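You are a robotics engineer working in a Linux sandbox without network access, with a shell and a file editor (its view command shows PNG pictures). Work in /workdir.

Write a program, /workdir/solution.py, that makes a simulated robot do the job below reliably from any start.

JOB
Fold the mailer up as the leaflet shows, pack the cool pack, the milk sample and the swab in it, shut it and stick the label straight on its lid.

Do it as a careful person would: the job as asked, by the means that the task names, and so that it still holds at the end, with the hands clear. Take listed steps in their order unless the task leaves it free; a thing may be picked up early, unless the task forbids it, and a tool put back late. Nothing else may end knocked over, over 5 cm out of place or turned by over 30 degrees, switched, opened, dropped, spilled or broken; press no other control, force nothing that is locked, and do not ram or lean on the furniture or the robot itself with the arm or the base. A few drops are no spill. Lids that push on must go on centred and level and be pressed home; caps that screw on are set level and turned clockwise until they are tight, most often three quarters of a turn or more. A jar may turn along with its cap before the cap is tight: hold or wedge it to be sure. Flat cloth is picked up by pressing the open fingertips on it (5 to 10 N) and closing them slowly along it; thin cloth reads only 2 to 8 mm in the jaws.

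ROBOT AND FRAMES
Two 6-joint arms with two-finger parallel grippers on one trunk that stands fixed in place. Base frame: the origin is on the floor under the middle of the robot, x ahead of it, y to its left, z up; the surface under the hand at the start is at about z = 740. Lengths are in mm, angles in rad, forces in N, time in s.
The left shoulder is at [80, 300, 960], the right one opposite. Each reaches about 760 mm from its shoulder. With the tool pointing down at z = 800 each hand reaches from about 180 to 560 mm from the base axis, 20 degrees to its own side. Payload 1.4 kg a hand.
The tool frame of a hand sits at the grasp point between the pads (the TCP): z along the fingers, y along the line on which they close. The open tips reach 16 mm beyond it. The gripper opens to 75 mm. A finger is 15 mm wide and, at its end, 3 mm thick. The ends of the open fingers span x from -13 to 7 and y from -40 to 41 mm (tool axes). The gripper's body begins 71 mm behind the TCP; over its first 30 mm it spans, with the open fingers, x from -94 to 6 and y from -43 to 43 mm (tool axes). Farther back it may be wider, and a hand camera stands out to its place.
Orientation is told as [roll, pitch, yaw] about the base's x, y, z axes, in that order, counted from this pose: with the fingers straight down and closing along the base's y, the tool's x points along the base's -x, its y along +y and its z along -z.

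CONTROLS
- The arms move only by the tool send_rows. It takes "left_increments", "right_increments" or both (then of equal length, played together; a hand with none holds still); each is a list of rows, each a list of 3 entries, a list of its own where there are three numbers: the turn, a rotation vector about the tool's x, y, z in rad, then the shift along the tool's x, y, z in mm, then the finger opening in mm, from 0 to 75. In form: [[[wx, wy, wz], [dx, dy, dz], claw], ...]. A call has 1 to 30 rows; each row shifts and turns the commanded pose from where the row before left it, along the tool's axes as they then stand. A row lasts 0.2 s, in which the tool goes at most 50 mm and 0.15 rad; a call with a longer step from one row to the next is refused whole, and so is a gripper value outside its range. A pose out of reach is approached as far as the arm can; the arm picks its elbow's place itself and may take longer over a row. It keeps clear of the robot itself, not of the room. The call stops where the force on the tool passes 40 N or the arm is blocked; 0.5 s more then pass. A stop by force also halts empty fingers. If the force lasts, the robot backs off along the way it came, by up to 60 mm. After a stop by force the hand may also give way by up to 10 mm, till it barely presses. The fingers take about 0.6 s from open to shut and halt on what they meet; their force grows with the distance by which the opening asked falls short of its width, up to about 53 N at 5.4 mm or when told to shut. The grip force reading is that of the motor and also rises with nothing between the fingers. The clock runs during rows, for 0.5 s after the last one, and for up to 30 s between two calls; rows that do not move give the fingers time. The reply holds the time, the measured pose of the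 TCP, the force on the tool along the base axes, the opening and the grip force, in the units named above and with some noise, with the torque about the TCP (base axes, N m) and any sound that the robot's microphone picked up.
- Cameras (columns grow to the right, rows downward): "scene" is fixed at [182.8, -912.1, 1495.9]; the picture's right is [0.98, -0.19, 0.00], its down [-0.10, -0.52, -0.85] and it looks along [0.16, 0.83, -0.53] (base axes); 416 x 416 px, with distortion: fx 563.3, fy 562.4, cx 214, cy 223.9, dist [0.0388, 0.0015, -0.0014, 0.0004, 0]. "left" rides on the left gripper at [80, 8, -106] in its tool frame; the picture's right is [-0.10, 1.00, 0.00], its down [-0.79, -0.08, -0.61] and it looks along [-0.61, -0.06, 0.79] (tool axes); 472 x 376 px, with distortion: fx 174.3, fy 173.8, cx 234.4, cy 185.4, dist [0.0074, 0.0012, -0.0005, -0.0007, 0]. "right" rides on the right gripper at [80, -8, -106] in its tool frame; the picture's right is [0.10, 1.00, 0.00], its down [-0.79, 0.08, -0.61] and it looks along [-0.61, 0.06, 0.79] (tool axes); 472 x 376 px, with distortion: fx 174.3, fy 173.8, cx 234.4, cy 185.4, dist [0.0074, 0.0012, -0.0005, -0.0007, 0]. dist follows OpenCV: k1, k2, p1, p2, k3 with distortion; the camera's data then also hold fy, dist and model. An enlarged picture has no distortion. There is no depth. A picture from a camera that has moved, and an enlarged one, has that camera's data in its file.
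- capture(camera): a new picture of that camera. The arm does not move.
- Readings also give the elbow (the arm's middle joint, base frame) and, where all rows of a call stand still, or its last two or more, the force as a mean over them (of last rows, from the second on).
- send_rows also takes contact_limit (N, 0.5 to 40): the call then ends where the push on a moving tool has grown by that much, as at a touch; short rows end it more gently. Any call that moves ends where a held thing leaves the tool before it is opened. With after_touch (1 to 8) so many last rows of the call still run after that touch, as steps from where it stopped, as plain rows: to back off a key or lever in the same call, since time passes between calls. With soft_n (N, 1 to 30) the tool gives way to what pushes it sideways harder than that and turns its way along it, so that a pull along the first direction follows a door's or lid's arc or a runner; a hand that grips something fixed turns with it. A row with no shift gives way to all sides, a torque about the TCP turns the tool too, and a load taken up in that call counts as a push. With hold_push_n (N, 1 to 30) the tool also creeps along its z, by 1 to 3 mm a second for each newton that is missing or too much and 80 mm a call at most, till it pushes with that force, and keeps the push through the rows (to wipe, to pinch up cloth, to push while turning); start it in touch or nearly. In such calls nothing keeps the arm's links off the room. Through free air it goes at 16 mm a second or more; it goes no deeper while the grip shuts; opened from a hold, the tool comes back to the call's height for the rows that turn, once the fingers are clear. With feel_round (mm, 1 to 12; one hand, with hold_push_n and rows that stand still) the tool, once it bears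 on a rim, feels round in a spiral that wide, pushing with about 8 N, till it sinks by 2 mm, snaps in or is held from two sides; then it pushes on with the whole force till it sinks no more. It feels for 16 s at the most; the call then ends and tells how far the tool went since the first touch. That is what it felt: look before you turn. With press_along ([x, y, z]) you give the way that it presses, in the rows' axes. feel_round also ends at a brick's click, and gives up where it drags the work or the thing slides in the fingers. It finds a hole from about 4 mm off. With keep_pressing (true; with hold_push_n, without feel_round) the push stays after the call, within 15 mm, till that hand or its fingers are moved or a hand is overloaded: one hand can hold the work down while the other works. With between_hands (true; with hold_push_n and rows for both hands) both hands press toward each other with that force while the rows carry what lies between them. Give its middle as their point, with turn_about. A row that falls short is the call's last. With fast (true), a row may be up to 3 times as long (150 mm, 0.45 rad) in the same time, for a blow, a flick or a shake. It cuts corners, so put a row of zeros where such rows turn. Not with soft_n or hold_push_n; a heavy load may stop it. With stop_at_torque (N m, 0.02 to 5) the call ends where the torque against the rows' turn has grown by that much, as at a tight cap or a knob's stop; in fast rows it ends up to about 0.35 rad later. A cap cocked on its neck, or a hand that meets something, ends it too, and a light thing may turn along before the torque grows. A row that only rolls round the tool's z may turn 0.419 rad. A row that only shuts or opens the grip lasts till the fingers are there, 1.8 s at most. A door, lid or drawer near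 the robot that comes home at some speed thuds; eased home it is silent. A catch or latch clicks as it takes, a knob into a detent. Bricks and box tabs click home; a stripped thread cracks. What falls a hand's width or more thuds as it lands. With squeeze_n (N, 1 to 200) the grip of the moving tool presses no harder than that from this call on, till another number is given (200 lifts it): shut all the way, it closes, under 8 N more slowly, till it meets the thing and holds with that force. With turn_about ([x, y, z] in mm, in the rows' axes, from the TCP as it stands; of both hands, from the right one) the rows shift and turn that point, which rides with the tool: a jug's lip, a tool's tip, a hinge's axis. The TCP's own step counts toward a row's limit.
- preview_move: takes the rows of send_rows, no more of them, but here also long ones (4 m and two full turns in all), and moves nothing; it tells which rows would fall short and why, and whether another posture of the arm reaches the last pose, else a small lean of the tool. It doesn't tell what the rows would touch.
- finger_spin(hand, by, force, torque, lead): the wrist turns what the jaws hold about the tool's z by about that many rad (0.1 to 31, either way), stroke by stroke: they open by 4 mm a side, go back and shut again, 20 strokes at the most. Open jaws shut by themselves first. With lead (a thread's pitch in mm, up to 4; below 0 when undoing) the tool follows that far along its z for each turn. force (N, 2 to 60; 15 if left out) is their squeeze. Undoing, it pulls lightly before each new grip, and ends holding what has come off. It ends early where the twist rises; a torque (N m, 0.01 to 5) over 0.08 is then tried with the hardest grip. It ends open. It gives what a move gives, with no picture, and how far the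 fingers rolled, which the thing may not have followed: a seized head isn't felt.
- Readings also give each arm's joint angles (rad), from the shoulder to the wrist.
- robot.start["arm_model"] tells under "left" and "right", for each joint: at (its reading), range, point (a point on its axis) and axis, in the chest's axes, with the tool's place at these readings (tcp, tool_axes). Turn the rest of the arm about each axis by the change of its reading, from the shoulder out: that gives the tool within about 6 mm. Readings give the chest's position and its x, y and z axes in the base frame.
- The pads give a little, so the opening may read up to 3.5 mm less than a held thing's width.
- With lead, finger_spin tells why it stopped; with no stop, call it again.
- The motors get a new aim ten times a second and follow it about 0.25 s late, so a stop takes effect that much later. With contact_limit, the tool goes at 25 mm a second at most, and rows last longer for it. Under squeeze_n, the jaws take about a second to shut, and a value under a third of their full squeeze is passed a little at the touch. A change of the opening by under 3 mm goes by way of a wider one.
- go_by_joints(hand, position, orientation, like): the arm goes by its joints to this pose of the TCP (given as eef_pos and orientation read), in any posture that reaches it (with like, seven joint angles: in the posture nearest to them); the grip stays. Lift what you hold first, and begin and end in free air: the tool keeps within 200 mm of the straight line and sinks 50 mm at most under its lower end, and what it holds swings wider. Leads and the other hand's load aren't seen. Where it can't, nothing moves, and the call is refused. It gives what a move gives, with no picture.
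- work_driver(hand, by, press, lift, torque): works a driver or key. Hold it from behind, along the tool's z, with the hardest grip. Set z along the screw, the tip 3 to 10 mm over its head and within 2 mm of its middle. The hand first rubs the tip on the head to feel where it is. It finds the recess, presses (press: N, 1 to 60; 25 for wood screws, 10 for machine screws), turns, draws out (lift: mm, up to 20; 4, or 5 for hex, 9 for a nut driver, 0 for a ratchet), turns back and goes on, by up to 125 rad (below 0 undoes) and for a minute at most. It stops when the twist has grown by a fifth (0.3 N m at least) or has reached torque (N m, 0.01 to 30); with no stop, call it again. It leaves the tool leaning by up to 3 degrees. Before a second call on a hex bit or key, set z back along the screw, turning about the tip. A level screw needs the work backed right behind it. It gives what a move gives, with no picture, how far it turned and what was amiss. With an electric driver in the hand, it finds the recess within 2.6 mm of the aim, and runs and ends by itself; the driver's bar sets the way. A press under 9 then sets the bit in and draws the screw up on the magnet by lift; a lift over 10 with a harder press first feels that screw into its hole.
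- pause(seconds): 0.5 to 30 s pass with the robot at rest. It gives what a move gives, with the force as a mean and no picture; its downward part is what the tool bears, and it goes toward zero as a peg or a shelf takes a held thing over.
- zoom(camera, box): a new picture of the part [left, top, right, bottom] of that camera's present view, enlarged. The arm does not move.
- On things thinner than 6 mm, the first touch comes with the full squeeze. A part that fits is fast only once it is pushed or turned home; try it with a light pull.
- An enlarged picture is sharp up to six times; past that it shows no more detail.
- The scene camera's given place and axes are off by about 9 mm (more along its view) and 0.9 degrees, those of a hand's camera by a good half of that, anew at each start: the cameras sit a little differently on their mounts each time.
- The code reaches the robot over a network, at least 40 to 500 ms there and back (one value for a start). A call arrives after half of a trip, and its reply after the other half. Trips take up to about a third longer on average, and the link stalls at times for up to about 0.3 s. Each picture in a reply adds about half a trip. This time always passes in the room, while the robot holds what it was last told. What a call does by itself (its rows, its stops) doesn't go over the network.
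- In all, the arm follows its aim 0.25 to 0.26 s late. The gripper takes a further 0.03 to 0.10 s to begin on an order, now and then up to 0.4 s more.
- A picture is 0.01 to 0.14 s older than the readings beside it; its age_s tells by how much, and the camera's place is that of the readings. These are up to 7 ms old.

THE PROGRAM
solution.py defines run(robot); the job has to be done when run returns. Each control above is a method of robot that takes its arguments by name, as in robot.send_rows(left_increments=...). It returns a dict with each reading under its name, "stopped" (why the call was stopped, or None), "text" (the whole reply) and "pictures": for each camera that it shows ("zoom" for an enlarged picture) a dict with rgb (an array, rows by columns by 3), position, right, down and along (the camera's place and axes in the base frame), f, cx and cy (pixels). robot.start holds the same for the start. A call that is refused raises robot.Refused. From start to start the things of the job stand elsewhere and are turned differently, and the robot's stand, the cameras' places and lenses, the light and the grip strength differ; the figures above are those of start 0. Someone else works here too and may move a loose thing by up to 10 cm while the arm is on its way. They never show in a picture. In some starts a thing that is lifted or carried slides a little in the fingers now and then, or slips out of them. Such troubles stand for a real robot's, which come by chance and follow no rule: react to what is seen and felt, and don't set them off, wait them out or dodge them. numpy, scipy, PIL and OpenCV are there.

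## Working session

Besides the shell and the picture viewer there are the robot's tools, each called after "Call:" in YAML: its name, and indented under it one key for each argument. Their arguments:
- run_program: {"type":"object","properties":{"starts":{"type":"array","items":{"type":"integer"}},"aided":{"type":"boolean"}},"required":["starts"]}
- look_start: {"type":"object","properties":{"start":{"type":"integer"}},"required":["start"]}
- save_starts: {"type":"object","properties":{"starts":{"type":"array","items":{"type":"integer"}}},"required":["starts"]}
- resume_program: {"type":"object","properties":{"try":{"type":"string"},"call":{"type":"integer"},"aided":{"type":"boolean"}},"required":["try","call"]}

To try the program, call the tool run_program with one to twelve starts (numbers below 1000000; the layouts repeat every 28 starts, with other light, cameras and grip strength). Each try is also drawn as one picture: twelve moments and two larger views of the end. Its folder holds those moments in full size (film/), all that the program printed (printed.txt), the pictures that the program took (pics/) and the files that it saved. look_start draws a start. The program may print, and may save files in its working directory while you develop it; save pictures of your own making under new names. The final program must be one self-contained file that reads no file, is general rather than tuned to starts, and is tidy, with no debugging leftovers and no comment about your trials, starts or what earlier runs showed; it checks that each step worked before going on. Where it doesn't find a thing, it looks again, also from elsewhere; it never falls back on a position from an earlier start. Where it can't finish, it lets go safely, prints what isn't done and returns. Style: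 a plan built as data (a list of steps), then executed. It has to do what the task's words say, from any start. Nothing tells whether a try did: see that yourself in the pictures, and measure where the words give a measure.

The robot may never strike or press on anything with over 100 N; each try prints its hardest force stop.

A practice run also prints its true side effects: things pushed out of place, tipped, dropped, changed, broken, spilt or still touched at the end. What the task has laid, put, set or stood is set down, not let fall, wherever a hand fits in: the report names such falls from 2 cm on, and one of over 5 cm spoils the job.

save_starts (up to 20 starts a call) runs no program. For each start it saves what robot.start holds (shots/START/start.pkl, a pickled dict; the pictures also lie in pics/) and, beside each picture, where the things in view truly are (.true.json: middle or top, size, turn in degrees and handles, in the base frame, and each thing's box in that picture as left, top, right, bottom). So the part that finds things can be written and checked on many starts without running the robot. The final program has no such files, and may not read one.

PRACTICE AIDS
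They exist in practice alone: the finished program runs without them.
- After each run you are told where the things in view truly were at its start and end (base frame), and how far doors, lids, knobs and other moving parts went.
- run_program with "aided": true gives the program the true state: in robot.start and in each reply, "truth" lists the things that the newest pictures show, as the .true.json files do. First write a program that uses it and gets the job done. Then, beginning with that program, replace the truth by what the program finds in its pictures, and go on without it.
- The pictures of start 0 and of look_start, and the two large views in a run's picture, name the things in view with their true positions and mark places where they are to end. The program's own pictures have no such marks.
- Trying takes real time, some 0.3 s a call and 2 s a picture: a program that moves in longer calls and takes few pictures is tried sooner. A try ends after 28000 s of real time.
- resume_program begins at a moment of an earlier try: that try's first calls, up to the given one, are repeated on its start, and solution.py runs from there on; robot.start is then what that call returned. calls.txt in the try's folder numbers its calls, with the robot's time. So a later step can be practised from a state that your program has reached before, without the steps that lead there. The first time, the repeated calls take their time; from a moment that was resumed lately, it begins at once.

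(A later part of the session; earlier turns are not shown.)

```bash
cd /workdir && cat src/e_vision.py
```

```text
# ---------------------------------------------------------------- seeing

USUAL_WHITE = vec(4.95, 4.93, 4.85)


def ramp(values, low, high):
    return ((values - low) / (high - low)).clip(0, 1)


class View:
    """A picture, the place of its camera, and the parts of it that the robot hides.

    Colours are logarithms, counted from white: the colour that this camera gives the card.
    """

    def __init__(self, picture, place, white=USUAL_WHITE, slack=1.0):
        self.place, self.eye, self.slack = place, place[:3, 3], slack
        self.focal = vec(picture["f"], picture.get("fy", picture["f"]))
        self.centre = vec(picture["cx"], picture["cy"])
        self.distortion = picture.get("dist", np.zeros(5))
        logs = cv2.GaussianBlur(np.log(picture["rgb"].astype(np.float32) + 12), (0, 0), 0.6) - np.float32(white)
        self.red, self.green, self.blue = cv2.split(logs)
        self.warmth = cv2.GaussianBlur(self.red - self.blue, (0, 0), 0.8)
        self.hidden = np.zeros(self.red.shape, np.uint8)

    def move_to(self, place):
        self.place, self.eye = place, place[:3, 3]

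    def local(self, points):
        return (points - self.eye) @ self.place[:3, :3]

    def pixels(self, local):
        k1, k2, p1, p2, k3 = self.distortion
        x, y = np.moveaxis(local[..., :2] / local[..., 2:].clip(1), -1, 0)
        r = (x * x + y * y).clip(None, 4)
        radial = 1 + r * (k1 + r * (k2 + r * k3))
        bent = np.stack([x * radial + 2 * p1 * x * y + p2 * (r + 2 * x * x),
                         y * radial + 2 * p2 * x * y + p1 * (r + 2 * y * y)], -1)
        return bent * self.focal + self.centre

    def project(self, points):
        return self.pixels(self.local(points))

    def read(self, image, pixels):
        return map_coordinates(image, np.moveaxis(pixels[..., ::-1], -1, 0), order=1, mode="nearest")

    def shows(self, pixels):
        inside = ((pixels > 2) & (pixels < np.subtract(self.hidden.shape[::-1], 3))).all(-1)
        column, row = np.moveaxis(np.where(inside[..., None], pixels, 0).astype(int), -1, 0)
        return inside & (self.hidden[row, column] == 0)

    def hide(self, points, radius):
        local = self.local(points)
        local = local[local[:, 2] > 2 * radius]
        for (x, y), far in zip(self.pixels(local).clip(-5000, 5000), local):
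            size = radius * self.focal[0] * norm(far) / far[2] ** 2
            cv2.circle(self.hidden, (int(x), int(y)), int(min(size, 300)) + 1, 1, -1)

    def colour(self, name):
        """How much each pixel is of this colour, from 0 to 1."""
        if name == "red":
            return ramp(self.red - self.green, 0.3, 0.6)
        if name == "green":
            return ramp(self.green - self.red, 0.1, 0.4) * ramp(self.green - self.blue, 0, 0.1)
        if name == "blue":
            return ramp(-self.warmth, 0.25, 0.6)
        if name == "wood":
            return ramp(self.warmth, 0.12, 0.32) * (1 - self.colour("red"))
        grey = 1 - ramp(abs(self.warmth), 0.15, 0.32)
        return grey * (ramp(self.green, -0.65, -0.35) if name == "pale" else 1 - ramp(self.green, -0.65, -0.35))

    def overhead(self, image, points):
        """What the picture has at these points of the room, and which of them it shows."""
        pixels = self.project(points)
        shown = self.shows(pixels)
        return self.read(image, pixels) * shown, shown


def overhead(views, image_of, grid, height):
    """What the views have, on average, at a level grid of points."""
    points = np.insert(grid, 2, height, -1)
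    values, shown = np.sum([view.overhead(image_of(view), points) for view in views], 0)
    return values / (shown + 0.01)


def best_match(grid, maps, template, size, yaws):
    """Where on the grid and how turned a template fits the maps best, and how well (1 at the most)."""
    step = grid[1, 0, 0] - grid[0, 0, 0]
    square = step * lattice((-(size // step),) * 2, (size // step,) * 2, 1)
    found = []
    for yaw in yaws:
        kernels = template(square @ about(UP, yaw)[:2, :2])
        scores = sum(cv2.filter2D(np.float32(layer), -1, np.float32(kernel), borderType=cv2.BORDER_CONSTANT)
                     for layer, kernel in zip(maps, kernels)) / np.abs(kernels).sum()
        found.append((scores.max(), *grid[np.unravel_index(scores.argmax(), scores.shape)], yaw))
    score, x, y, yaw = max(found)
    return on_table(x, y, yaw), score


TABLE_GRID = lattice((100, -640), (850, 640), 5)


def find_blank(views):
    def template(points):
        card = (panel_at(points) >= 0).astype(np.uint8)
        return [2.5 * card - 1.5 * cv2.dilate(card, np.ones((13, 13)))]

    card = overhead(views, lambda view: view.colour("pale") - view.colour("wood"), TABLE_GRID, TABLE)
    return best_match(TABLE_GRID, [card], template, 330, range(-180, 180, 4))


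def find_marks(views, marks, level, near=None, within_mm=120, soft=5.0):
    """The place of a thing that stands at this level, told by its coloured marks, and how well they fit."""
    def match(grid, soft, yaws):
        def template(points):
            return [-depth / soft * np.exp(-(depth / soft) ** 2 / 2) + 0.2 * (depth < 0)
                    for depth in (mark.distance(points) for mark in marks)]

        maps = [overhead(views, lambda view: 2 * view.colour(mark.colour) - 1, grid, level + mark.height)
                for mark in marks]
        return best_match(grid, maps, template, size + 2 * soft, [0] if marks[0].round else yaws)

    size = max(np.hypot(abs(mark.middle) + mark.length / 2, mark.width / 2) for mark in marks)
    grid = TABLE_GRID if near is None else lattice(near[:2] - within_mm - size, near[:2] + within_mm + size, 4)
    place, _ = match(grid, 8, range(-180, 180, 10))
    place, score = match(lattice(place[:2, 3] - size - 16, place[:2, 3] + size + 16, soft / 4), soft,
                         heading(place) + np.arange(-9, 9.1, 1.5 if soft > 3 else 0.75))
    return pose(UP * (level - TABLE)) @ place, score


def bare_table(views):
    """Which cells of the table's grid have been seen as bare wood."""
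    points = np.insert(TABLE_GRID, 2, TABLE, -1)
    return sum(view.overhead(view.colour("wood"), points)[0] > 0.8 for view in views) >= 2


def edge_offsets(view, edges, reach):
    """How far across each edge, within reach mm, the picture has one, and the trust in it."""
    pixels = view.project(edges.point)
    step = view.project(edges.point + edges.across) - pixels
    scale = np.linalg.norm(step, axis=1)[:, None]
    offsets = np.linspace(-1, 1, 33) * (reach + 1.5 / scale)
    profile = view.read(view.blue - 0.6 * view.warmth, pixels[:, None] + offsets[..., None] * step[:, None])
    fall = -gaussian_filter1d(profile, 1.2, axis=1, order=1)
    peak = np.maximum(fall, -0.6 * fall * ~edges.lone[:, None]).argmax(1)
    offset = offsets[np.arange(len(peak)), peak]
    inner, outer = (pixels + offset[:, None] * step + side * 2.5 * step / scale for side in (-1, 1))
    contrast = abs(view.read(view.blue, inner) - view.read(view.blue, outer))
    on_wood = view.read(view.warmth, outer + 1.5 * step / scale) > 0.22
    trust = np.where(on_wood, edges.lone, 0.3 * (contrast / 0.15 - 0.3).clip(0, 1))
    valid = (peak > 0) & (peak < 32) & (view.read(view.warmth, inner - step / scale) < 0.22) & view.shows(inner) & view.shows(outer)
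    return offset, trust * valid * (view.local(edges.point)[:, 2] > 40), 1 / scale[:, 0]


def fit_mailer(box, views, spread, reaches=(9, 6, 4, 3, 2, 2)):
    """Fits the mailer's place and folds, and within their slack the cameras, to the edges seen.

    spread tells by how much each may be off: x, y and yaw, then each panel's fold.  Returns
    the fitted mailer, what is left of the spread, and the number of edge points that agree.
    """
    spread = np.r_[spread, np.outer([view.slack for view in views], [0.22] * 3 + [0.9] * 3).ravel()] + 1e-4
    change, own = np.zeros(len(spread)), 3 + len(NAMES)
    for reach in reaches:
        frames, rows = box.frames(), []
        axes = np.array([F[:3, :3] @ cross(panel.out, UP) for F, panel in zip(frames, PANELS.values())])
        hinges = np.array([apply(F, panel.hinge) for F, panel in zip(frames, PANELS.values())])
        for number, view in enumerate(views):
            edges = box.edges(view.eye, frames)
            offset, trust, grain = edge_offsets(view, edges, reach)
            moment = np.radians(cross(edges.point, edges.across))
            J = np.zeros((len(offset), len(spread)))
            J[:, :2] = edges.across[:, :2]
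            J[:, 2] = np.radians(cross(edges.point - box.place[:3, 3], edges.across)[:, 2])
            J[:, 3:own] = (moment @ axes.T - edges.across @ np.radians(cross(axes, hinges)).T) * box.MOVED_BY[edges.panel]
            J[:, own + 6 * number:][:, :6] = -np.c_[np.radians(cross(edges.point - view.eye, edges.across)), edges.across]
            rows.append((J, offset, trust, np.hypot(grain / 2, reach / 4)))
        J, offset, trust, noise = map(np.concatenate, zip(*rows))
        move = np.zeros(len(spread))
        for scale in (3, 2, 1.5, 1.5):
            weight = trust / (1 + ((offset - J @ move) / noise / scale) ** 2) ** 2 / (2 * noise) ** 2
            information = J.T @ (J * weight[:, None]) + np.diag(spread ** -2)
            move = np.linalg.solve(information, J.T @ (weight * offset) - change * spread ** -2)
        change += move
        box = Mailer(on_table(*box.place[:2, 3] + move[:2], heading(box.place) + move[2]),
                     {name: box.angles[name] + turn for name, turn in zip(NAMES, move[3:own])})
        for view, shift in zip(views, move[own:].reshape(-1, 6)):
            view.move_to(pose(view.eye + shift[3:], about(shift[:3], 1) @ view.place[:3, :3]))
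    left = np.sqrt(np.diag(np.linalg.inv(information)))[:own]
    return box, left, (trust * (abs(offset - J @ move) < 2 * noise)).sum()


def swivel_to_blank(view, box):
    """Turns a camera that may be off by some degrees till the blank's outline fits roughly."""
    edges = box.edges(view.eye)
    turns = Rotation.from_rotvec(lattice((-8, -8, -6), (8, 8, 6), 1.6).reshape(-1, 3), degrees=True).as_matrix()
    card, score = gaussian_filter(view.colour("pale") - view.colour("wood"), 2), 0
    for side in (-1, 1):
        pixels = view.pixels(view.local((edges.point + 7 * side * edges.across)[edges.lone][::2]) @ turns)
        score = score - side * (view.read(card, pixels) * view.shows(pixels)).sum(1)
    view.move_to(view.place @ pose(R=turns[score.argmax()]))


FINGERTIPS = np.array([(4.6, -39.75, 15.5), (4.6, 39.75, 15.5)])


def find_fingertips(view, mount):
    """The pixels of the two open fingertips, seen against card."""
    grey, tips = view.green, []
    for x, y in view.pixels(apply(inverse(mount), FINGERTIPS)).astype(int):
        left, top = max(x - 45, 0), max(y - 60, 0)
        patch = grey[top:y + 100, left:x + 45]
        dark = patch < (np.median(patch[:20]) + np.percentile(patch[-30:], 25)) / 2
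        _, parts = cv2.connectedComponents(cv2.morphologyEx(dark.astype(np.uint8), cv2.MORPH_OPEN, np.ones((5, 5))))
        rows, columns = np.nonzero(parts == np.bincount(parts[-1], minlength=2)[1:].argmax() + 1)
        if not len(rows) or rows.min() < 10:
            raise Trouble("the fingertips don't stand out")
        tips.append((left + columns[rows < rows.min() + 5].mean(), top + rows.min() - 0.5))
    return np.array(tips)


def calibrate(place, sightings, tips):
    """Finds each arm's faults, and the blank's place.

    sightings: (arm, joint readings, camera's pose in the blank's frame); tips: arm -> (view, pixels).
    Returns the blank's place, and by how many mm each sighting is off.
    """
    arms = list({arm: None for arm, _, _ in sightings})
    weights = [arm.weight(q) for arm, q, _ in sightings]
    known = {}

    def unpack(x):
        blank = on_table(*place[:2, 3] + 30 * x[:2], heading(place) + 5 * x[2])
        return blank, dict(zip(arms, FAULTS_USUAL + FAULTS_SPREAD * x[3:].reshape(len(arms), -1)))

    def cameras(arm, faults):
        key = arm, faults.tobytes()
        if key not in known:
            known[key] = [arm.camera(q, faults, weight) for (own, q, _), weight in zip(sightings, weights) if own is arm]
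        return known[key]

    seen = np.array([camera for arm in arms for own, _, camera in sightings if own is arm])

    def misfits(x):
        blank, faults = unpack(x)
        off = np.linalg.inv(blank @ seen) @ np.concatenate([cameras(arm, faults[arm]) for arm in arms])
        turn = np.c_[off[:, 2, 1], off[:, 0, 2], off[:, 1, 0]]
        aside = off[:, :3, 3] + cross(turn, vec(0, -110, 240))
        return np.c_[turn / 0.003, aside / 0.6]

    def residuals(x):
        faults = unpack(x)[1]
        at_tips = [view.pixels(apply(inverse(arm.mount @ twist(faults[arm][6:12])), FINGERTIPS)) - pixels
                   for arm, (view, pixels) in tips.items()]
        return np.r_[misfits(x).ravel(), np.ravel(at_tips) / 0.7, x]

    x = np.zeros(3 + 24 * len(arms))
    for loss in ("soft_l1", "cauchy"):
        x = least_squares(residuals, x, loss=loss, f_scale=2, ftol=1e-3, max_nfev=15).x
    blank, faults = unpack(x)
    for arm in arms:
        arm.faults = faults[arm]
    return blank, np.linalg.norm(misfits(x)[:, 3:], axis=1) * 0.6
```

```bash
cd /workdir && cat src/g_job.py
```

```text
# ---------------------------------------------------------------- the steps

class Job:
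    def __init__(self, robot):
        self.rig = Rig(robot)
        self.left, self.right, self.arm = self.rig.left, self.rig.right, self.rig.arm
        self.box = None
        self.items = {}
        self.label = None

    def obstacles(self, but=None):
        feeder = NO_POINTS if self.label is None else apply(self.label, FEEDER)
        return np.vstack([self.box.points(), feeder] + [apply(place, ITEMS[name].points())
                                                for name, place in self.items.items() if name != but])

    def where(self, arm):
        return inverse(self.box.place) @ self.rig.tip(arm)

    def aimed(self, arm):
        return inverse(self.box.place) @ arm.aim

    def felt(self, arm):
        return self.rig.felt(arm) @ self.box.place[:3, :3]

    def go(self, arm, path, step=30):
        self.rig.move({arm: path}, self.box.place, step)

    def both(self, paths, step=30):
        self.rig.move(paths, self.box.place, step)

    def reach(self, arm, p, R, grip=0):
        goal, partner = self.box.place @ pose(p, R), self.arm[-arm.side]
        if not partner.push.any() and self.rig.crowded(arm, goal, grip):
            self.park(partner)
        self.rig.travel(arm, goal, grip, self.obstacles())

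    def park(self, arm):
        self.rig.travel(arm, pose((330, 270 * arm.side, 930), stance()), arm.grip, self.obstacles())

    def press(self, arm, p, R, force):
        """Sets the shut fingertips on p and presses down."""
        self.reach(arm, p + 14 * UP, R)
        self.go(arm, [At(p), At(p - 2 * UP, push=-force * UP)], 6)

    def lift_off(self, arm, height=25):
        p = self.aimed(arm)[:3, 3]
        self.go(arm, [At(p + 2 * UP, push=NONE), At(p + height * UP)], 15)

    def settle(self, arm, p, along):
        """Makes up for what the soft arm has fallen short of p along a direction."""
        for _ in range(2):
            short = (p - self.where(arm)[:3, 3]) @ along
            if short < 1:
                break
            self.go(arm, [At(self.aimed(arm)[:3, 3] + along * min(short, 8)), At()], 6)

    def prise(self, arm, holder, flap, hinge, reach, R, heights, thrust, enough=14):
        """Lifts an edge off the table: a finger thrusts against it and rises with it.

        A lift that slips still leaves the edge a little higher, for a deeper bite at the next.
        """
        out, weight = PANELS[flap].out, holder.push @ self.box.place[:3, :3]
        edge = hinge + out * (reach + 2.5)

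        def at(z):
            force = np.interp(z / reach, [0.3, 0.75], [thrust, thrust / 2.2])
            p = hinge + out * (np.sqrt(reach ** 2 - z ** 2) + 2.5 - 0.45 * force) + UP * z
            down = max(force * (z / reach - 0.2), 0) if z else 4.5
            return At(p, push=-out * force - UP * down), At(push=weight + 0.8 * force * out)

        def play(pairs, step):
            self.both(dict(zip((arm, holder), zip(*pairs))), step)

        self.reach(arm, edge + 6 * out + 14 * UP, R)
        for top in heights:
            self.go(arm, [At(edge + 6 * out + UP), At(edge + 5 * out, push=-6 * UP),
                          At(edge, push=-2 * out - 4.5 * UP)], 5)
            play([at(0)], 4)
            play([at(z) for z in spaced(0, top, 3.5)[1:]] + [(At(), At())] * 4, 8)
            play([(At(at(top)[0].p + 8 * out, push=NONE), At(push=weight)),
                  (At(edge + 8 * out + UP * top), At())], 8)
            self.look()
            if apply(self.box.frame(flap), hinge + out * reach)[2] > enough:
                return
        raise Trouble(f"the {flap} would not come off the table")

    def touching(self, arm, box, flap, spot, R, bite=0, grip=0):
        """Where the fingertips just bear on the outside of a flap; if open, the inner one does.

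        A flap that still slopes outward is pushed by its edge, which clings to the
        finger: the tips then keep bite below it.
        """
        panel, F = PANELS[flap], box.frame(flap)
        aside = panel.out * (grip / 2 + 1.25 if grip else 0)
        points = arm.fingers(grip, fine=True) @ R.T + aside
        if bite and F[:3, :3] @ panel.out @ panel.out > 0:
            shift = (points[abs(points[:, 2] - bite) < 1.2] @ -panel.out).max()
            return apply(F, vec(*spot, 0) + panel.out * bite) - UP * bite + panel.out * shift + aside
        p = apply(F, (*spot, 0))
        points = apply(inverse(F), p + points[points @ panel.out < grip / 2] if grip else p + points)
        return p - F[:3, 2] * points[within(panel.outline, points), 2].max() + aside

    def bearing(self, arm, flap, angle, spot, R, rest=None, bite=0):
        """The waypoint that holds a flap at this angle against its crease."""
        panel, box = PANELS[flap], self.box.bent({flap: angle})
        F = box.frame(flap)[:3, :3]
        sprung = 0 if rest is None else np.clip(angle - rest + 4, 0, 10 + 0.36 * angle)
        force = CREASE_STIFFNESS * panel.crease * sprung / ((vec(*spot, 0) - panel.hinge) @ panel.out)
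        push = force * F @ (UP - panel.out * (np.interp(angle, [30, 70, 90], [2, 1, 0]) if bite else 0))
        return At(self.touching(arm, box, flap, spot, R, bite) + push * (0.4, 0.4, 0.1), R, 0, push)

    def crease(self, arm, flap, spot, stance_at, peak, bite=0, dwell=6, run_up=9):
        """Pushes a flap round to peak, holds it there and lets it spring back."""
        rest = self.box.angles[flap]

        def at(angle, loaded=True):
            return self.bearing(arm, flap, angle, spot, stance_at(angle), rest if loaded else None, bite)

        first = at(max(rest, 18) if bite else rest, False)
        back = PANELS[flap].out if bite and rest < 90 else -self.box.frame(flap)[:3, 2]
        self.reach(arm, first.p + run_up * back + UP * max(14 - first.p[2], 0), first.R)
        arc = spaced(max(rest, 18) if bite else rest, peak, 8)[1:]
        self.go(arm, [At(first.p + 9 * back), first] + [at(a) for a in arc] + [At()], 8)
        self.settle(arm, at(peak).p, unit(at(peak).push))
        self.rig.wait(dwell)
        self.go(arm, [at(a, False) for a in spaced(peak, max(peak * 0.55 - 12, rest - 5), 12)], 12)
        self.box.angles[flap] = 0.6 * peak

    def fold_front(self):
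        self.press(self.left, vec(35, 38, 2.5), stance(-50, 0, 20), 25)
        self.prise(self.right, self.left, "front", vec(-59, 35, 0), 61, stance(90, -2), [44] * 5, 14)

    def fold_front2(self):
        self.go(self.left, [At(push=-23 * UP - 4 * U)])
        self.crease(self.right, "front", (-106, -55), lambda a: stance(90, np.interp(a, [20, 50, 110, 140], [-3, -11, -11, -5]), -np.clip((a - 70) / 2.5, 0, 25)), 151, 14)
        self.look()
        self.box.angles.update({('front ear', s): -28 for s in (1, -1)})
        self.lift_off(self.left)

    def fold_front_ear(self, s):
        arm, holder = self.arm[s], self.arm[-s]
        self.press(holder, vec(30, -70 * s, 2.5), stance(20 * s, 0, -25 * s), 10)
        self.box.angles["front ear", s] = -28
        self.crease(arm, ("front ear", s), (-97, 128 * s), lambda a: stance(s * np.interp(a, [0, 140], [55, -45]), 0, 12 * s), 150)
        self.look()
        self.lift_off(arm, 50)
        self.lift_off(holder)

    def right_front(self):
        self.press(self.left, vec(35, 38, 2.5), stance(-50, 0, 20), 12)
        self.box.angles["front"] = 75
        self.crease(self.right, "front", (-106, -55), lambda a: stance(90, -11, -10), 93, 0, 0.5)
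        self.box.angles["front"] = 88
        self.look()
        self.lift_off(self.right, 45)
        self.lift_off(self.left)

    def fold_back_ear(self, s):
        arm, holder, ear = self.arm[s], self.arm[-s], ("back ear", s)
        self.press(holder, vec(80, -15 * s, 2.5), stance(0, -10, -12 * s), 15)
        self.prise(arm, holder, ear, vec(85, 87.6 * s, 0), 56, stance(0, 0, 3 * s), [40] * 5, 10)
        self.crease(arm, ear, (85, 130.5 * s), lambda a: stance(0, -5, s * np.clip(a / 4, 3, 25)), 150, 13)
        self.look()
        self.lift_off(arm, 45)
        self.lift_off(holder)

    def prise_side(self, s):
        arm, holder = self.arm[s], self.arm[-s]
        self.press(holder, vec(0, -20 * s, 2.5), stance(0, 0, -10 * s), 15)
        self.prise(arm, holder, ("inner", s), vec(0, 149.5 * s, 0), 70, stance(0, 0, 3 * s), [55] * 5, 10)
        self.lift_off(arm, 25)
        self.lift_off(holder)

    def swing_back(self, s, start, end):
        """Turns the back wall up by one of its ears, gripped firmly."""
        arm, ear = self.arm[s], ("back ear", s)

        def at(angle):
            F = self.box.bent({ear: 90, "back": angle}).frame(ear)
            return At(apply(F, (95, 124 * s, CARD / 2)), stance(0, start - angle + 3 * s))

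        first = at(start)
        self.reach(arm, first.p + 32 * UP, first.R, 36)
        self.go(arm, [first], 10)
        self.go(arm, [At(grip=0)] + [At()] * 3)
        if start:
            self.release(self.arm[-s])
        self.go(arm, [at(a) for a in spaced(start, end, 4)[1:]] + [At(push=-2 * UP)], 8)
        self.box.angles.update({ear: 90, "back": end})

    def release(self, arm, grip=24, depth=40):
        """Opens the fingers and draws them back along themselves."""
        M = self.aimed(arm)
        self.go(arm, [At(grip=grip, push=NONE), At(), At(), At(M[:3, 3] - depth * M[:3, 2] + 10 * UP)], 12)

    def raise_back(self):
        self.swing_back(-1, 0, 45)
        self.swing_back(1, 45, 90)
        hinge, M = vec(59, 87.6, 0), self.aimed(self.left)
        self.go(self.left, [At(hinge + about(UP, -15) @ (M[:3, 3] - hinge), about(UP, -15) @ M[:3, :3]),
                            At(push=-6 * UP), At()], 8)
        self.box.angles["back ear", 1] = 75

    def stroke(self, s, keys, grip_room=None):
        """Waypoints that push a side's strip through shapes, each with the finger's bite and lean."""
        arm, strip = self.arm[s], [("outer", s), ("top", s), ("inner", s)]

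        def at(outer, top, inner, bite, grip, lean, across, down):
            box, R = self.box.bent(dict(zip(strip, (outer, top, inner)))), stance(0, lean)
            push = -s * V * across - UP * down
            p = self.touching(arm, box, strip[2], (-8, (219.5 - bite) * s), R, bite, grip)
            return At(p + push * (0.4, 0.4, 0.1), R, grip, push)

        return [at(*key) for a, b in zip(keys, keys[1:]) for key in np.linspace(a, b, 5)[:-1]] + [at(*keys[-1])]

    def stand_strip(self, s):
        arm, strip = self.arm[s], [("outer", s), ("top", s), ("inner", s)]
        rest = [self.box.angles[name] for name in strip]
        bite = min(apply(self.box.frame(strip[2]), (0, 219.5 * s, 0))[2] - 2, 19)
        path = self.stroke(s, [(*rest, bite, 0, -5, 1.5, 0), (6, 30, 22, bite, 0, -10, 2.5, 0),
                               (25, 36, 30, bite, 0, -18, 1.3, 0), (50, 45, 28, bite, 0, -26, 1, 0),
                               (80, 52, 22, bite, 0, -32, 1, 1)])
        self.reach(arm, path[0].p + 10 * s * V + 14 * UP, path[0].R)
        self.go(arm, [At(path[0].p + 10 * s * V)] + path, 8)
        self.rig.wait(2)
        self.go(arm, [At(at.p + 6 * UP, push=NONE) for at in path[:9:-2]] + [At(path[10].p + 25 * s * V + 6 * UP)], 12)

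    def roll_side(self, s):
        arm = self.arm[s]
        path = self.stroke(s, [(40, 28, 10, 33, 40, -26, 0, 0), (65, 42, 20, 33, 46, -30, 2, 0.5),
                               (88, 58, 30, 32, 54, -32, 3, 3), (90, 70, 50, 27, 53, -32, 1, 4),
                               (90, 78, 68, 21, 38, -32, -1, 5), (90, 86, 82, 14, 22, -32, 0, 6)])
        self.go(arm, [At(path[0].p + 10 * s * V, path[0].R, 40)] + path, 8)

    def lock_side(self, s):
        """Pinches the foot of the double wall till its tabs are over their slots, and presses them home."""
        arm = self.arm[s]
        for grip, z in [(18, 14), (13, 12), (9, 11), (14, 9)]:
            self.go(arm, [At(vec(-8, s * (87.5 - max(grip - 14, 0) / 2), z), stance(0, -32, -5 * s), grip, -4 * UP),
                          At(), At()])
        self.box.angles.update({("outer", s): 90, ("top", s): 80, ("inner", s): 100})
        self.go(arm, [At(vec(-8, 87 * s, 16), stance(0, -32), 22, NONE), At(vec(-8, 86 * s, 76))], 12)
        self.go(arm, [At(grip=3), At(), At(vec(-8, 85.5 * s, 67))], 5)
        self.go(arm, [At(vec(-8, 85.5 * s, 62), push=-16 * UP), At(), At()], 5)
        self.lift_off(arm)

    def pinch(self, arm, p, R, depth=35, grip=26):
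        self.reach(arm, p - depth * R[:, 2], R, grip)
        self.go(arm, [At(p), At(grip=0), At(), At(), At()], 10)

    def hold_front(self):
        self.pinch(self.right, vec(-60, -35, 38), stance(90, -2, -40))
        self.go(self.right, [At(push=-4 * UP)])

    def grasp_for(self, name, goal):
        """The roomiest grip that both takes an item from where it lies and sets it down at goal."""
        item, arm, things = ITEMS[name], self.left, self.obstacles(name)
        tall = cKDTree(things[things[:, 2] > TABLE + 70])
        best, least = None, 40

        def tightness(tip, grip, rise, low):
            path = [pose(UP * height) @ tip for height in (0, rise / 2, rise)]
            try:
                for M in path[::2]:
                    arm.posture(M, 0.1)
            except Trouble:
                return np.inf
            return sum(max(0, room - min(arm.gap(M, grip, near) for M in path))
                       for near, room in ((low, 10), (tall, 26)))

        around, inside = (cKDTree(things[things[:, 2] > place[2, 3] + 1]) for place in (self.items[name], goal))
        for grasp, cost in item.grasps():
            if cost >= least:
                break
            cost += tightness(self.items[name] @ grasp, item.width + 20, 50, around)
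            for turn in item.turns if cost < least else ():
                put = goal @ pose(R=about(UP, turn))
                total = cost + tightness(put @ grasp, item.width + 8, 76, inside)
                if total < least:
                    best, least = (grasp, put), total
        return best

    def carry(self, name, goal):
        item, arm, rig = ITEMS[name], self.left, self.rig
        for _ in range(4):
            grasp, put = self.grasp_for(name, goal)
            take, place = self.items[name] @ grasp, put @ grasp
            rig.travel(arm, pose(UP * (item.height + 16)) @ take, item.width + 20, self.obstacles())
            self.find()
            if norm((self.items[name] @ grasp - take)[:3, 3]) < 6:
                break
        rig.move({arm: [At(take[:3, 3]), At(), At(grip=item.width), At(grip=0), At(), At(), At()]}, step=8, squeeze_n=20)
        del self.items[name]
        rig.move({arm: [At(take[:3, 3] + 25 * UP)]}, step=12)
        arm.load = apply(inverse(grasp), item.points())
        rig.travel(arm, pose((*place[:2, 3], TABLE + 78 + grasp[2, 3]), place[:3, :3]), 0, self.obstacles())
        rig.move({arm: [At(place[:3, 3] + 8 * UP), At()]}, step=10)
        rig.move({arm: [At(place[:3, 3], push=-3 * UP), At()]}, step=3)
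        arm.load = NO_POINTS
        rig.move({arm: [At(grip=item.width + 8, push=NONE), At(), At()]}, squeeze_n=200)
        rig.move({arm: [At(place[:3, 3] + 20 * UP), At(vec(*place[:2, 3], TABLE + 85))]}, step=12)
        self.items[name] = put

    def hold_lid(self, s):
        p = apply(self.box.frame("lid"), (218, 47 * s, CARD / 2))
        lean = 90 - self.box.angles["back"] - self.box.angles["lid"]
        self.pinch(self.arm[s], p, stance(-90 * s, lean * 1.4, 45 * s), 70, 40)

    def fold_wing(self, s):
        self.crease(self.arm[s], ("wing", s), (190, 120 * s),
                    lambda a: stance(-90 * s, np.interp(a, [0, 160], [15, -20]), 45 * s), 142, run_up=24)

    def back_up(self):
        """Sets the right fingertips behind the back wall, so that the box can't slide away."""
        R = stance(0, 22, -58)
        self.behind = self.touching(self.right, self.box, "back", (103, -8), R)
        self.reach(self.right, self.behind + 20 * U, R)
        self.go(self.right, [At(self.behind)], 6)

    def backing(self, force):
        return At(self.behind - 0.4 * force * U, push=-force * U)

    def fold_tuck(self):
        arm, peak = self.left, 86
        grip = pose((260, 20, CARD / 2), (inverse(self.box.frame("lid")) @ self.aimed(arm))[:3, :3])

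        def at(angle, force):
            M = self.box.bent({"tuck": angle}).frame("tuck") @ grip
            return At(M[:3, 3] + 0.4 * force * U, M[:3, :3], 0, force * U), self.backing(force)

        self.go(arm, [At(grip=18), At(), At(), At(at(0, 0)[0].p), At(grip=0), At(), At(), At()], 12)
        pairs = [at(a, 0.4 + a / 90) for a in spaced(0, peak, 6)] + [(At(), At())] * 25
        self.both(dict(zip((arm, self.right), zip(*pairs + [at(a, 0) for a in spaced(peak, 0.6 * peak, 6)]))), 20)
        self.box.angles["tuck"] = 0.6 * peak
        self.release(arm, 24, 65)

    def tuck_in(self):
        """Straddles the lid's front edge: one finger steers the tuck in, the other keeps the lid down."""
        arm, rest = self.left, self.box.angles["tuck"]
        rise = 180 - self.box.angles["back"] - self.box.angles["lid"]

        def at(rise, tuck, free, force, down):
            box = self.box.bent({"lid": 180 - self.box.angles["back"] - rise, "tuck": tuck})
            near, far = apply(box.frame("tuck"), (273, -8, 0)), apply(box.frame("lid"), (203, -8, 0))
            lean = np.degrees(np.arctan2(near[2] - far[2], far[0] - near[0]))
            tilt = about(V, np.interp(free, [0, 1], [min(lean, -10), -10]))
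            grip = np.interp(free, [0, 1], [norm(far - near), 66])
            p = near + tilt[:, 0] * grip / 2 if lean > -10 else far - tilt[:, 0] * grip / 2
            return (At(p + 0.4 * force * U, tilt @ about(U, -25) @ stance(-90), grip, force * U - down * UP),
                    self.backing(force))

        keys = [(rise + 10, rest, 0, 0, 0), (rise - 10, rest + 5, 0, 0, 0.5), (68, rest + 10, 0, 0, 1), (52, 68, 0, 0.3, 1.5),
                (45, 80, 0, 1.5, 1), (41, 95, 0, 2.5, 1), (39, 108, 0, 3.5, 1), (30, 109, 0, 3.5, 1), (23, 106, 0, 2.5, 2),
                (20, 104, 1, 0, 2), (10, 100, 1, 0, 3), (0, 95, 1, 0, 5), (-3, 92, 1, 0, 9)]
        pairs = [at(*key) for a, b in zip(keys, keys[1:]) for key in np.linspace(a, b, 4)[:-1]] + [at(*keys[-1])]
        self.reach(arm, pairs[0][0].p, pairs[0][0].R, pairs[0][0].grip)
        self.both(dict(zip((arm, self.right), zip(*pairs))), 8)
        self.rig.wait(3)
        self.go(self.right, [At(self.behind + 20 * U)], 8)
        self.lift_off(arm, 50)

    def peel_label(self, R):
        arm, rig, start = self.right, self.rig, vec(-29, 0, 2)
        rig.travel(arm, self.label @ pose(start - 35 * R[:, 2], R), 36, self.obstacles())
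        rig.move({arm: [At(start), At(), At(vec(-25, 0, 15), grip=14), At(grip=0), At(), At(), At()]}, self.label, 5)
        rig.move({arm: [At(vec(-32, 0, 0) + s * vec(1 - cos(55), 0, sin(55))) for s in spaced(20, 110, 10)]}, self.label, 5)
        arm.load = (spaced((0, -30, 0), (0, 30, 0), 10)[:, None] + spaced(NONE, 77 * vec(cos(65), 0, -sin(65)), 10)).reshape(-1, 3) @ R

    def lay_label(self, R):
        arm, end = self.right, vec(-26, -10, 63)
        path = [At(end + s * vec(1 - cos(55), 0, sin(55))) for s in spaced(77, 17, 6)] + [At(push=-UP)]
        self.reach(arm, path[0].p + 22 * UP, R)
        self.go(arm, path, 5)
        arm.load = NO_POINTS

    def leave_label(self):
        self.press(self.left, vec(15, -10, 62), stance(-90, 12, 35), 8)
        p = self.aimed(self.right)[:3, 3]
        self.go(self.right, [At(grip=10), At(), At(), At(p - 12 * U - 3 * UP), At(p - 30 * U - 3 * UP), At(p - 60 * U + 20 * UP)], 4)
        self.lift_off(self.left)
```

```bash
cd /workdir && cat dev/h.py tmp/build.py tmp/v.py; cat dev/dry.py; cat tmp/t2.py tmp/t3.py
```

```text
import sys,os,pickle,re,traceback,inspect
sys.path.insert(0,'/workdir/dev')
from sol import *
import sol
np.set_printoptions(precision=1,suppress=True,linewidth=200)
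NAMES={'mailer front wall':'front','mailer back wall':'back','mailer lid':'lid','mailer tuck flap':'tuck'}
for n,s in(('left',1),('right',-1)):
    for a,b in(('front ear','front ear'),('back ear','back ear'),('lid wing','wing'),('outer wall','outer'),('wall top','top'),('inner wall','inner')): NAMES[f'mailer {n} {a}']=(b,s)
def short(k): return k if isinstance(k,str) else 'lr'[k[1]<0]+''.join(w[0] for w in k[0].split())
LOG=open('log.txt','w')
def log(*a): print(re.sub(r'\[ ','[',re.sub(' +',' ',' '.join(map(str,a)))).replace('. ',' ').replace('.]',']'),file=LOG,flush=True)
def true_place(tr):
    loc={'floor':(0,0)}; A=[];B=[]
    for t in tr:
        k=NAMES.get(t['name'])
        if k and PANELS[k].parent=='floor': A.append(PANELS[k].hinge[:2]); B.append(t['pivot'][:2])
        if t['name']=='mailer': m=t
    if len(A)<2: return None
    A=np.array(A);B=np.array(B,float); a=A-A.mean(0); b=B-B.mean(0); th=np.arctan2((a[:,0]*b[:,1]-a[:,1]*b[:,0]).sum(),(a*b).sum())
    return on_table(*(B.mean(0)-rot([0,0,th])[:2,:2]@A.mean(0)),np.degrees(th))
class DevRig(Rig):
    n=0; clicks=0; job=None; tr=[]; ang={}; quiet=False
    def call(s,name,**k):
        r=Rig.call(s,name,**k); s.n+=1
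        if r.get('truth'):
            s.tr=r['truth']; s.seen={NAMES[t['name']]:t['now'] for t in s.tr if t['name'] in NAMES}; s.ang={**s.ang,**s.seen}
        if name!='preview_move':
            ex=[l for l in r['text'].split('\n') if not l.startswith(('left_','right_','time','chest','stops so far','left joints','right joints'))]
            if ex and 'time' in r: log('   !!',ex)
        return r
    def state(s):
        o=' '.join(f'{short(k)}={v:.0f}' for k,v in getattr(s,'seen',{}).items() if abs(v-getattr(s,'shown',{}).get(k,0))>.7)
        s.shown={**getattr(s,'shown',{}),**{k:v for k,v in getattr(s,'seen',{}).items() if abs(v-getattr(s,'shown',{}).get(k,0))>.7}}
        if getattr(s,'showlabel',0):
            for t in s.tr:
                if t['name']=='label': o+=f" L{apply(inverse(s.job.box.place),t['centre']).round()}y{wrap(t['yaw']+90-heading(s.job.box.place)):.0f} t{t['tilt']} z{t['foot_top_z']} s{t['size']}"
        m=[t for t in s.tr if t['name']=='mailer']; P=true_place(s.tr)
        if P is not None and s.job.box:
            D=inverse(s.job.box.place)@P
            if norm(D[:2,3])>1.5 or abs(heading(D))>1: o=f'M{D[:2,3].round()}y{heading(D):.0f} '+o
        if m and m[0]['tilt']: o=f"t{m[0]['tilt']} "+o
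        return o
    chop=0
    def move(s,paths,*a,**k):
        n=max(map(len,paths.values()))
        if s.chop and n>s.chop and not any(f.function=='travel' for f in inspect.stack()[1:3]):
            for i in range(0,n,s.chop): s.move({h:p[i:i+s.chop] or [At()] for h,p in paths.items()},*a,**k)
            return
        tag=[f.function for f in inspect.stack()[1:7] if f.function not in('go','both','move','play')][0]
        try: Rig.move(s,paths,*a,**k)
        finally:
            j=s.job; st=s.state()
            if j.box and (tag not in('travel','lift_off') or st): log(s.n,tag,*[f"{a.name[0]}{j.where(a)[:3,3].round()}e{(j.where(a)-j.aimed(a))[:3,3].round()}F{j.felt(a).round()}"+(f"g{s.width(a)}" if a.grip>0 or s.width(a)>.3 else '') for a in paths],'|',st)
    def wait(s,t): Rig.wait(s,t); log(s.n,'wait',s.state())
sol.Rig=DevRig
class Dev(Job):
    def look(s,*a):
        P=true_place(s.rig.tr)
        if P is not None: s.box.place=P
        s.box.angles.update(getattr(s.rig,'seen',{}))
    def find(s,things=None):
        for t in things or s.rig.tr:
            if t['name'] in ITEMS: s.items[t['name']]=pose((*t['centre'][:2],t['centre'][2]-ITEMS[t['name']].height/2),about(UP,t['yaw']))
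    def report(s):
        for t in s.rig.tr:
            if t['name'] in ITEMS or t['name']=='label': log(t['name'],apply(inverse(s.box.place),t['centre']).round(),'yaw',round(wrap(t['yaw']-heading(s.box.place))),'tilt',t['tilt'])
    def shot(s,P=(0,0,40),w=380):
        sc=s.sc; Q=apply(s.box.place,P)-sc['position']; z=Q@sc['along']; u=Q@sc['right']/z*sc['f']+sc['cx']; v=Q@sc['down']/z*sc['f']+sc['cy']; k=w/2*sc['f']/z
        u=np.clip(u,k,415-k); v=np.clip(v,k,415-k); s.rig.call('zoom',camera='scene',box=[int(u-k),int(v-k),int(u+k),int(v+k)]); log(s.rig.n,'shot',s.rig.state())
    def snap(s,c): s.rig.call('capture',camera=c); log(s.rig.n,'snap',s.rig.state())
    def save(s,tag=''):
        r=s.rig.robot; rd=s.rig.reading; s.rig.robot=None; s.rig.reading=None
        pickle.dump(s,open(f'state{s.rig.n}.pkl','wb')); s.rig.robot=r; s.rig.reading=rd; log('=====',s.rig.n,tag,'t=%.0f'%rd['time'])
    def drag(j,goal):
        G=inverse(j.box.place)@goal; P={a:vec(0,110*s,2.5) for s,a in j.arm.items()}; O={a:stance(0,0,10*s) for s,a in j.arm.items()}
        for a in P: j.press(a,P[a]+2*UP,O[a],6)
        j.both({a:[At(P[a],push=unit(apply(G,P[a])-P[a])*4-6*UP),At(apply(G,P[a]),G[:3,:3]@O[a]),At(push=NONE),At(apply(G,P[a])+30*UP)] for a in P},8); j.look()
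def begin(robot,state=None):
    if state:
        import glob
        j=pickle.load(open(glob.glob(f'/workdir/runs/{state[0]}*/state{state[1]}.pkl')[0],'rb')); j.rig.robot=robot; j.rig.reading=robot.start
        for a in j.arm.values(): a.load=getattr(a,'load',NO_POINTS); a.body=Arm(a.name).body
        j.items=getattr(j,'items',{}); j.label=getattr(j,'label',None); return j
    j=Dev(robot); j.rig.job=j; j.rig.tr=robot.start['truth']; j.box=Mailer(true_place(j.rig.tr)); j.sc={k:v for k,v in robot.start['pictures']['scene'].items() if k!='rgb'}
    K={10:(320,-18),12:(355,21),19:(331,-69),22:(349,-43)}; st=min(K,key=lambda k:norm(j.box.place[:2,3]-K[k]))
    C=pickle.load(open('/workdir/dev/calib.pkl','rb')); j.start=st
    for a in j.arm.values(): a.faults=C[st,a.name][0]; j.rig.take_stock(a)
    return j
def guarded(f):
    def run(robot):
        try: f(robot)
        except Exception: log(''.join(traceback.format_exc().splitlines(True)[-1:])+' < '.join(f'{f.name}:{f.lineno}' for f in traceback.extract_tb(sys.exc_info()[2])[::-1]))
    return run
import glob
s=''.join(open(f).read() for f in sorted(glob.glob('/workdir/src/*.py')))
open('/workdir/dev/sol.py','w').write(s.rstrip()+'\n')
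import sys,glob,os; sys.path.insert(0,'/workdir/tmp')
from mont import *
d=sorted(glob.glob('/workdir/runs/*'))[-1] if len(sys.argv)<2 or sys.argv[1]=='-' else glob.glob('/workdir/runs/'+sys.argv[1])[0]
print(d)
if os.path.exists(d+'/log.txt'): print(open(d+'/log.txt').read())
f=[x for x in sorted(glob.glob(d+'/pics/*.png')) if not os.path.basename(x).startswith('000')]
if len(sys.argv)>2: f=eval('f['+sys.argv[2]+']')
if f: mont(f[-12:],4 if len(f)>6 else 3 if len(f)>4 else 2,1,'/workdir/tmp/m1.png',[os.path.basename(x) for x in f[-12:]])
"""dry run of solution.py on an ideal robot: reach and clearances"""
import sys,os,runpy; os.chdir('/workdir/tmp'); sys.path.insert(0,'/workdir/dev')
from h import *
import h
class Fake:
    class Refused(Exception): pass
    start={'time':0}
    def rd(s):
        r={'time':0,'stopped':None,'text':'','pictures':{}}
        for a in s.j.arm.values():
            M=a.command(a.aim,NONE); r[a.name+'_eef_pos']=M[:3,3]; r[a.name+'_orientation']=Rotation.from_matrix(M[:3,:3]@FINGERS_DOWN).as_euler('xyz'); r[a.name+'_gripper_width']=a.grip
        return r
    def __getattr__(s,n): return lambda **k:s.rd()
F=Fake(); b0=h.begin
def begin(robot,state=None):
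    j=b0(robot,state); F.j=j; j.rig.reading=F.rd(); j.rig.chop=0; return j
h.begin=begin
def play(s,states,options,p0=Rig.play):
    j=s.job; tag=[f.function for f in inspect.stack()[1:8] if f.function not in('go','both','move')][0]; out=[]
    for a,row in states.items():
        b=j.arm[-a.side]; m=[]
        for i,(sent,tip,g,_) in enumerate(row):
            bt,bg=(states[b][i][1:3] if b in states else (b.aim,b.grip)); q=a.joints(sent)
            P=j.box.points(); loc=apply(inverse(tip),P); far=P[np.linalg.norm(loc,axis=1)>45]
            m.append((a.gap(tip,g,cKDTree(b.outline(bt,bg))),a.link_gap(tip,b.links(bt)),a.gap(tip,g,cKDTree(far)),np.degrees(min((q-JOINT_LOW).min(),(JOINT_HIGH-q).min())),apply(tip,a.body)[:,2].min()-740))
        m=np.min(m,0)
        if m[0]<15 or m[1]<15 or (m[2]<8) or m[3]<3 or m[4]<15: print(tag,a.name,'hand,link,box,joint,table',m.round(),'at',(inverse(j.box.place)@row[-1][1])[:3,3].round())
    p0(s,states,options)
DevRig.play=play; DevRig.chop=property(lambda s:0,lambda s,v:None); Dev.save=lambda s,*a:print('--'); Dev.shot=Dev.snap=lambda *a:None
def look(s,*a):
    for k in s.box.angles:
        if s.box.angles[k]<1 and getattr(s,'last',None) and k in s.last: s.box.angles[k]=s.last[k]
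Dev.look=look; pr=Job.prise
def prise(s,arm,holder,hinge,*a):
    sg=int(np.sign(hinge[1])); s.last={'front':19} if hinge[0]<0 else {('back ear',sg):19} if hinge[0]>50 else {('outer',sg):3,('top',sg):11,('inner',sg):11}
    return pr(s,arm,holder,hinge,*a)
Dev.prise=prise; Dev.felt=lambda s,a:a.push@s.box.place[:3,:3]
runpy.run_path('/workdir/solution.py')['run'](F); print(open('log.txt').read().splitlines()[-2:])
import pickle,sys,json,os,time
sys.path.insert(0,'dev'); sys.path.insert(0,'tmp')
from sol import *
np.set_printoptions(precision=2,suppress=True,linewidth=200)
L=pickle.load(open('tmp/layouts.pkl','rb')); S={}
class R: pass
G=np.insert(lattice((-100,-250),(300,250),6),2,0,-1).reshape(-1,3); near=cKDTree(G[panel_at(G)>=0]).query(G)[0]; far=cKDTree(G[panel_at(G)<0]).query(G)[0]
for s in sorted(map(int,os.listdir('shots'))):
    R.start=st=pickle.load(open(f'shots/{s}/start.pkl','rb')); rig=Rig(R)
    views={'scene':View(st['pictures']['scene'],camera_place(st['pictures']['scene']))}
    for a in rig.arm.values(): views[a.name]=View(st['pictures'][a.name],a.camera(a.joints(rig.read(a))))
    l=L[s%28]; T=on_table(*l['mailer']['centre'][:2],l['mailer']['yaw']+90)
    for n,v in views.items():
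        for a in rig.arm.values(): v.hide(apply(a.aim,a.hand(a.grip)),10); v.hide(a.links(a.aim),45)
        o=[]
        for m in(far>30,(near>30)&(near<80)&(G[:,0]>-30)&(G[:,0]<270)):
            q=v.project(apply(T,G[m])); q=q[v.shows(q)]
            o+=[np.median(v.read(x,q)) for x in(v.warmth,v.log[...,1]-v.light,v.light,v.log[...,0])] if len(q)>50 else [np.nan]*4
        S.setdefault(n=='scene',[]).append(o)
for k,v in S.items():
    v=np.array(v); v=np.c_[v,v[:,4]-v[:,0],v[:,2]-v[:,7]]; print(k,'card: warm g-b light red | wood: ... | dwarm, cardlight-woodred'); print(np.nanpercentile(v,[0,5,50,95,100],axis=0))
import pickle,sys,json,os,time
sys.path.insert(0,'dev'); sys.path.insert(0,'tmp')
from sol import *
from mont import mont
np.set_printoptions(precision=1,suppress=True,linewidth=200)
class R: pass
C=pickle.load(open('dev/calib.pkl','rb')); L=pickle.load(open('tmp/layouts.pkl','rb')); ims=[]
for s in (10,12,19,22):
    B,R.start,log=pickle.load(open(f'runs/007_start{s}/log.pkl','rb')); rig=Rig(R); A={a.name:a for a in rig.arm.values()}; Vs=[]
    for h,r,last in log:
        a=A[h]; a.faults=C[s,h][0]; p=r['pictures'][h]; q=a.joints(camera_place(p)@inverse(a.mount)); v=View(p,a.camera(q))
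        v.hide(apply(a.tip_at(q),a.hand(last[h+'_gripper_width'])),10); Vs.append(v)
    t=time.time(); bare=bare_table(Vs); ims.append(np.repeat(bare[::-1,::-1,None],3,2).astype('u1')*255)
    for n,m,lev in [(n,i.marks,TABLE) for n,i in ITEMS.items()]+[('label',LABEL_MARKS,LABEL_LEVEL)]:
        t=time.time(); P,sc=find_marks(Vs[::3],m,lev,soft=2 if n=='label' else 5); T=on_table(*L[s][n]['centre'][:2],L[s][n]['yaw']+90*(n=='label')); D=inverse(T)@P
        print(s,n,D[:2,3],round(heading(D),1),round(sc,2),round(time.time()-t,1))
    g=np.insert(TABLE_GRID,2,TABLE,-1); ims.append(np.dstack([np.exp(overhead(Vs,lambda v:getattr(v,c),TABLE_GRID,TABLE))*170 for c in('blue','green','red')]).clip(0,255).astype('u1')[::-1,::-1])
mont(ims,4,1.6,'tmp/m1.png')
```

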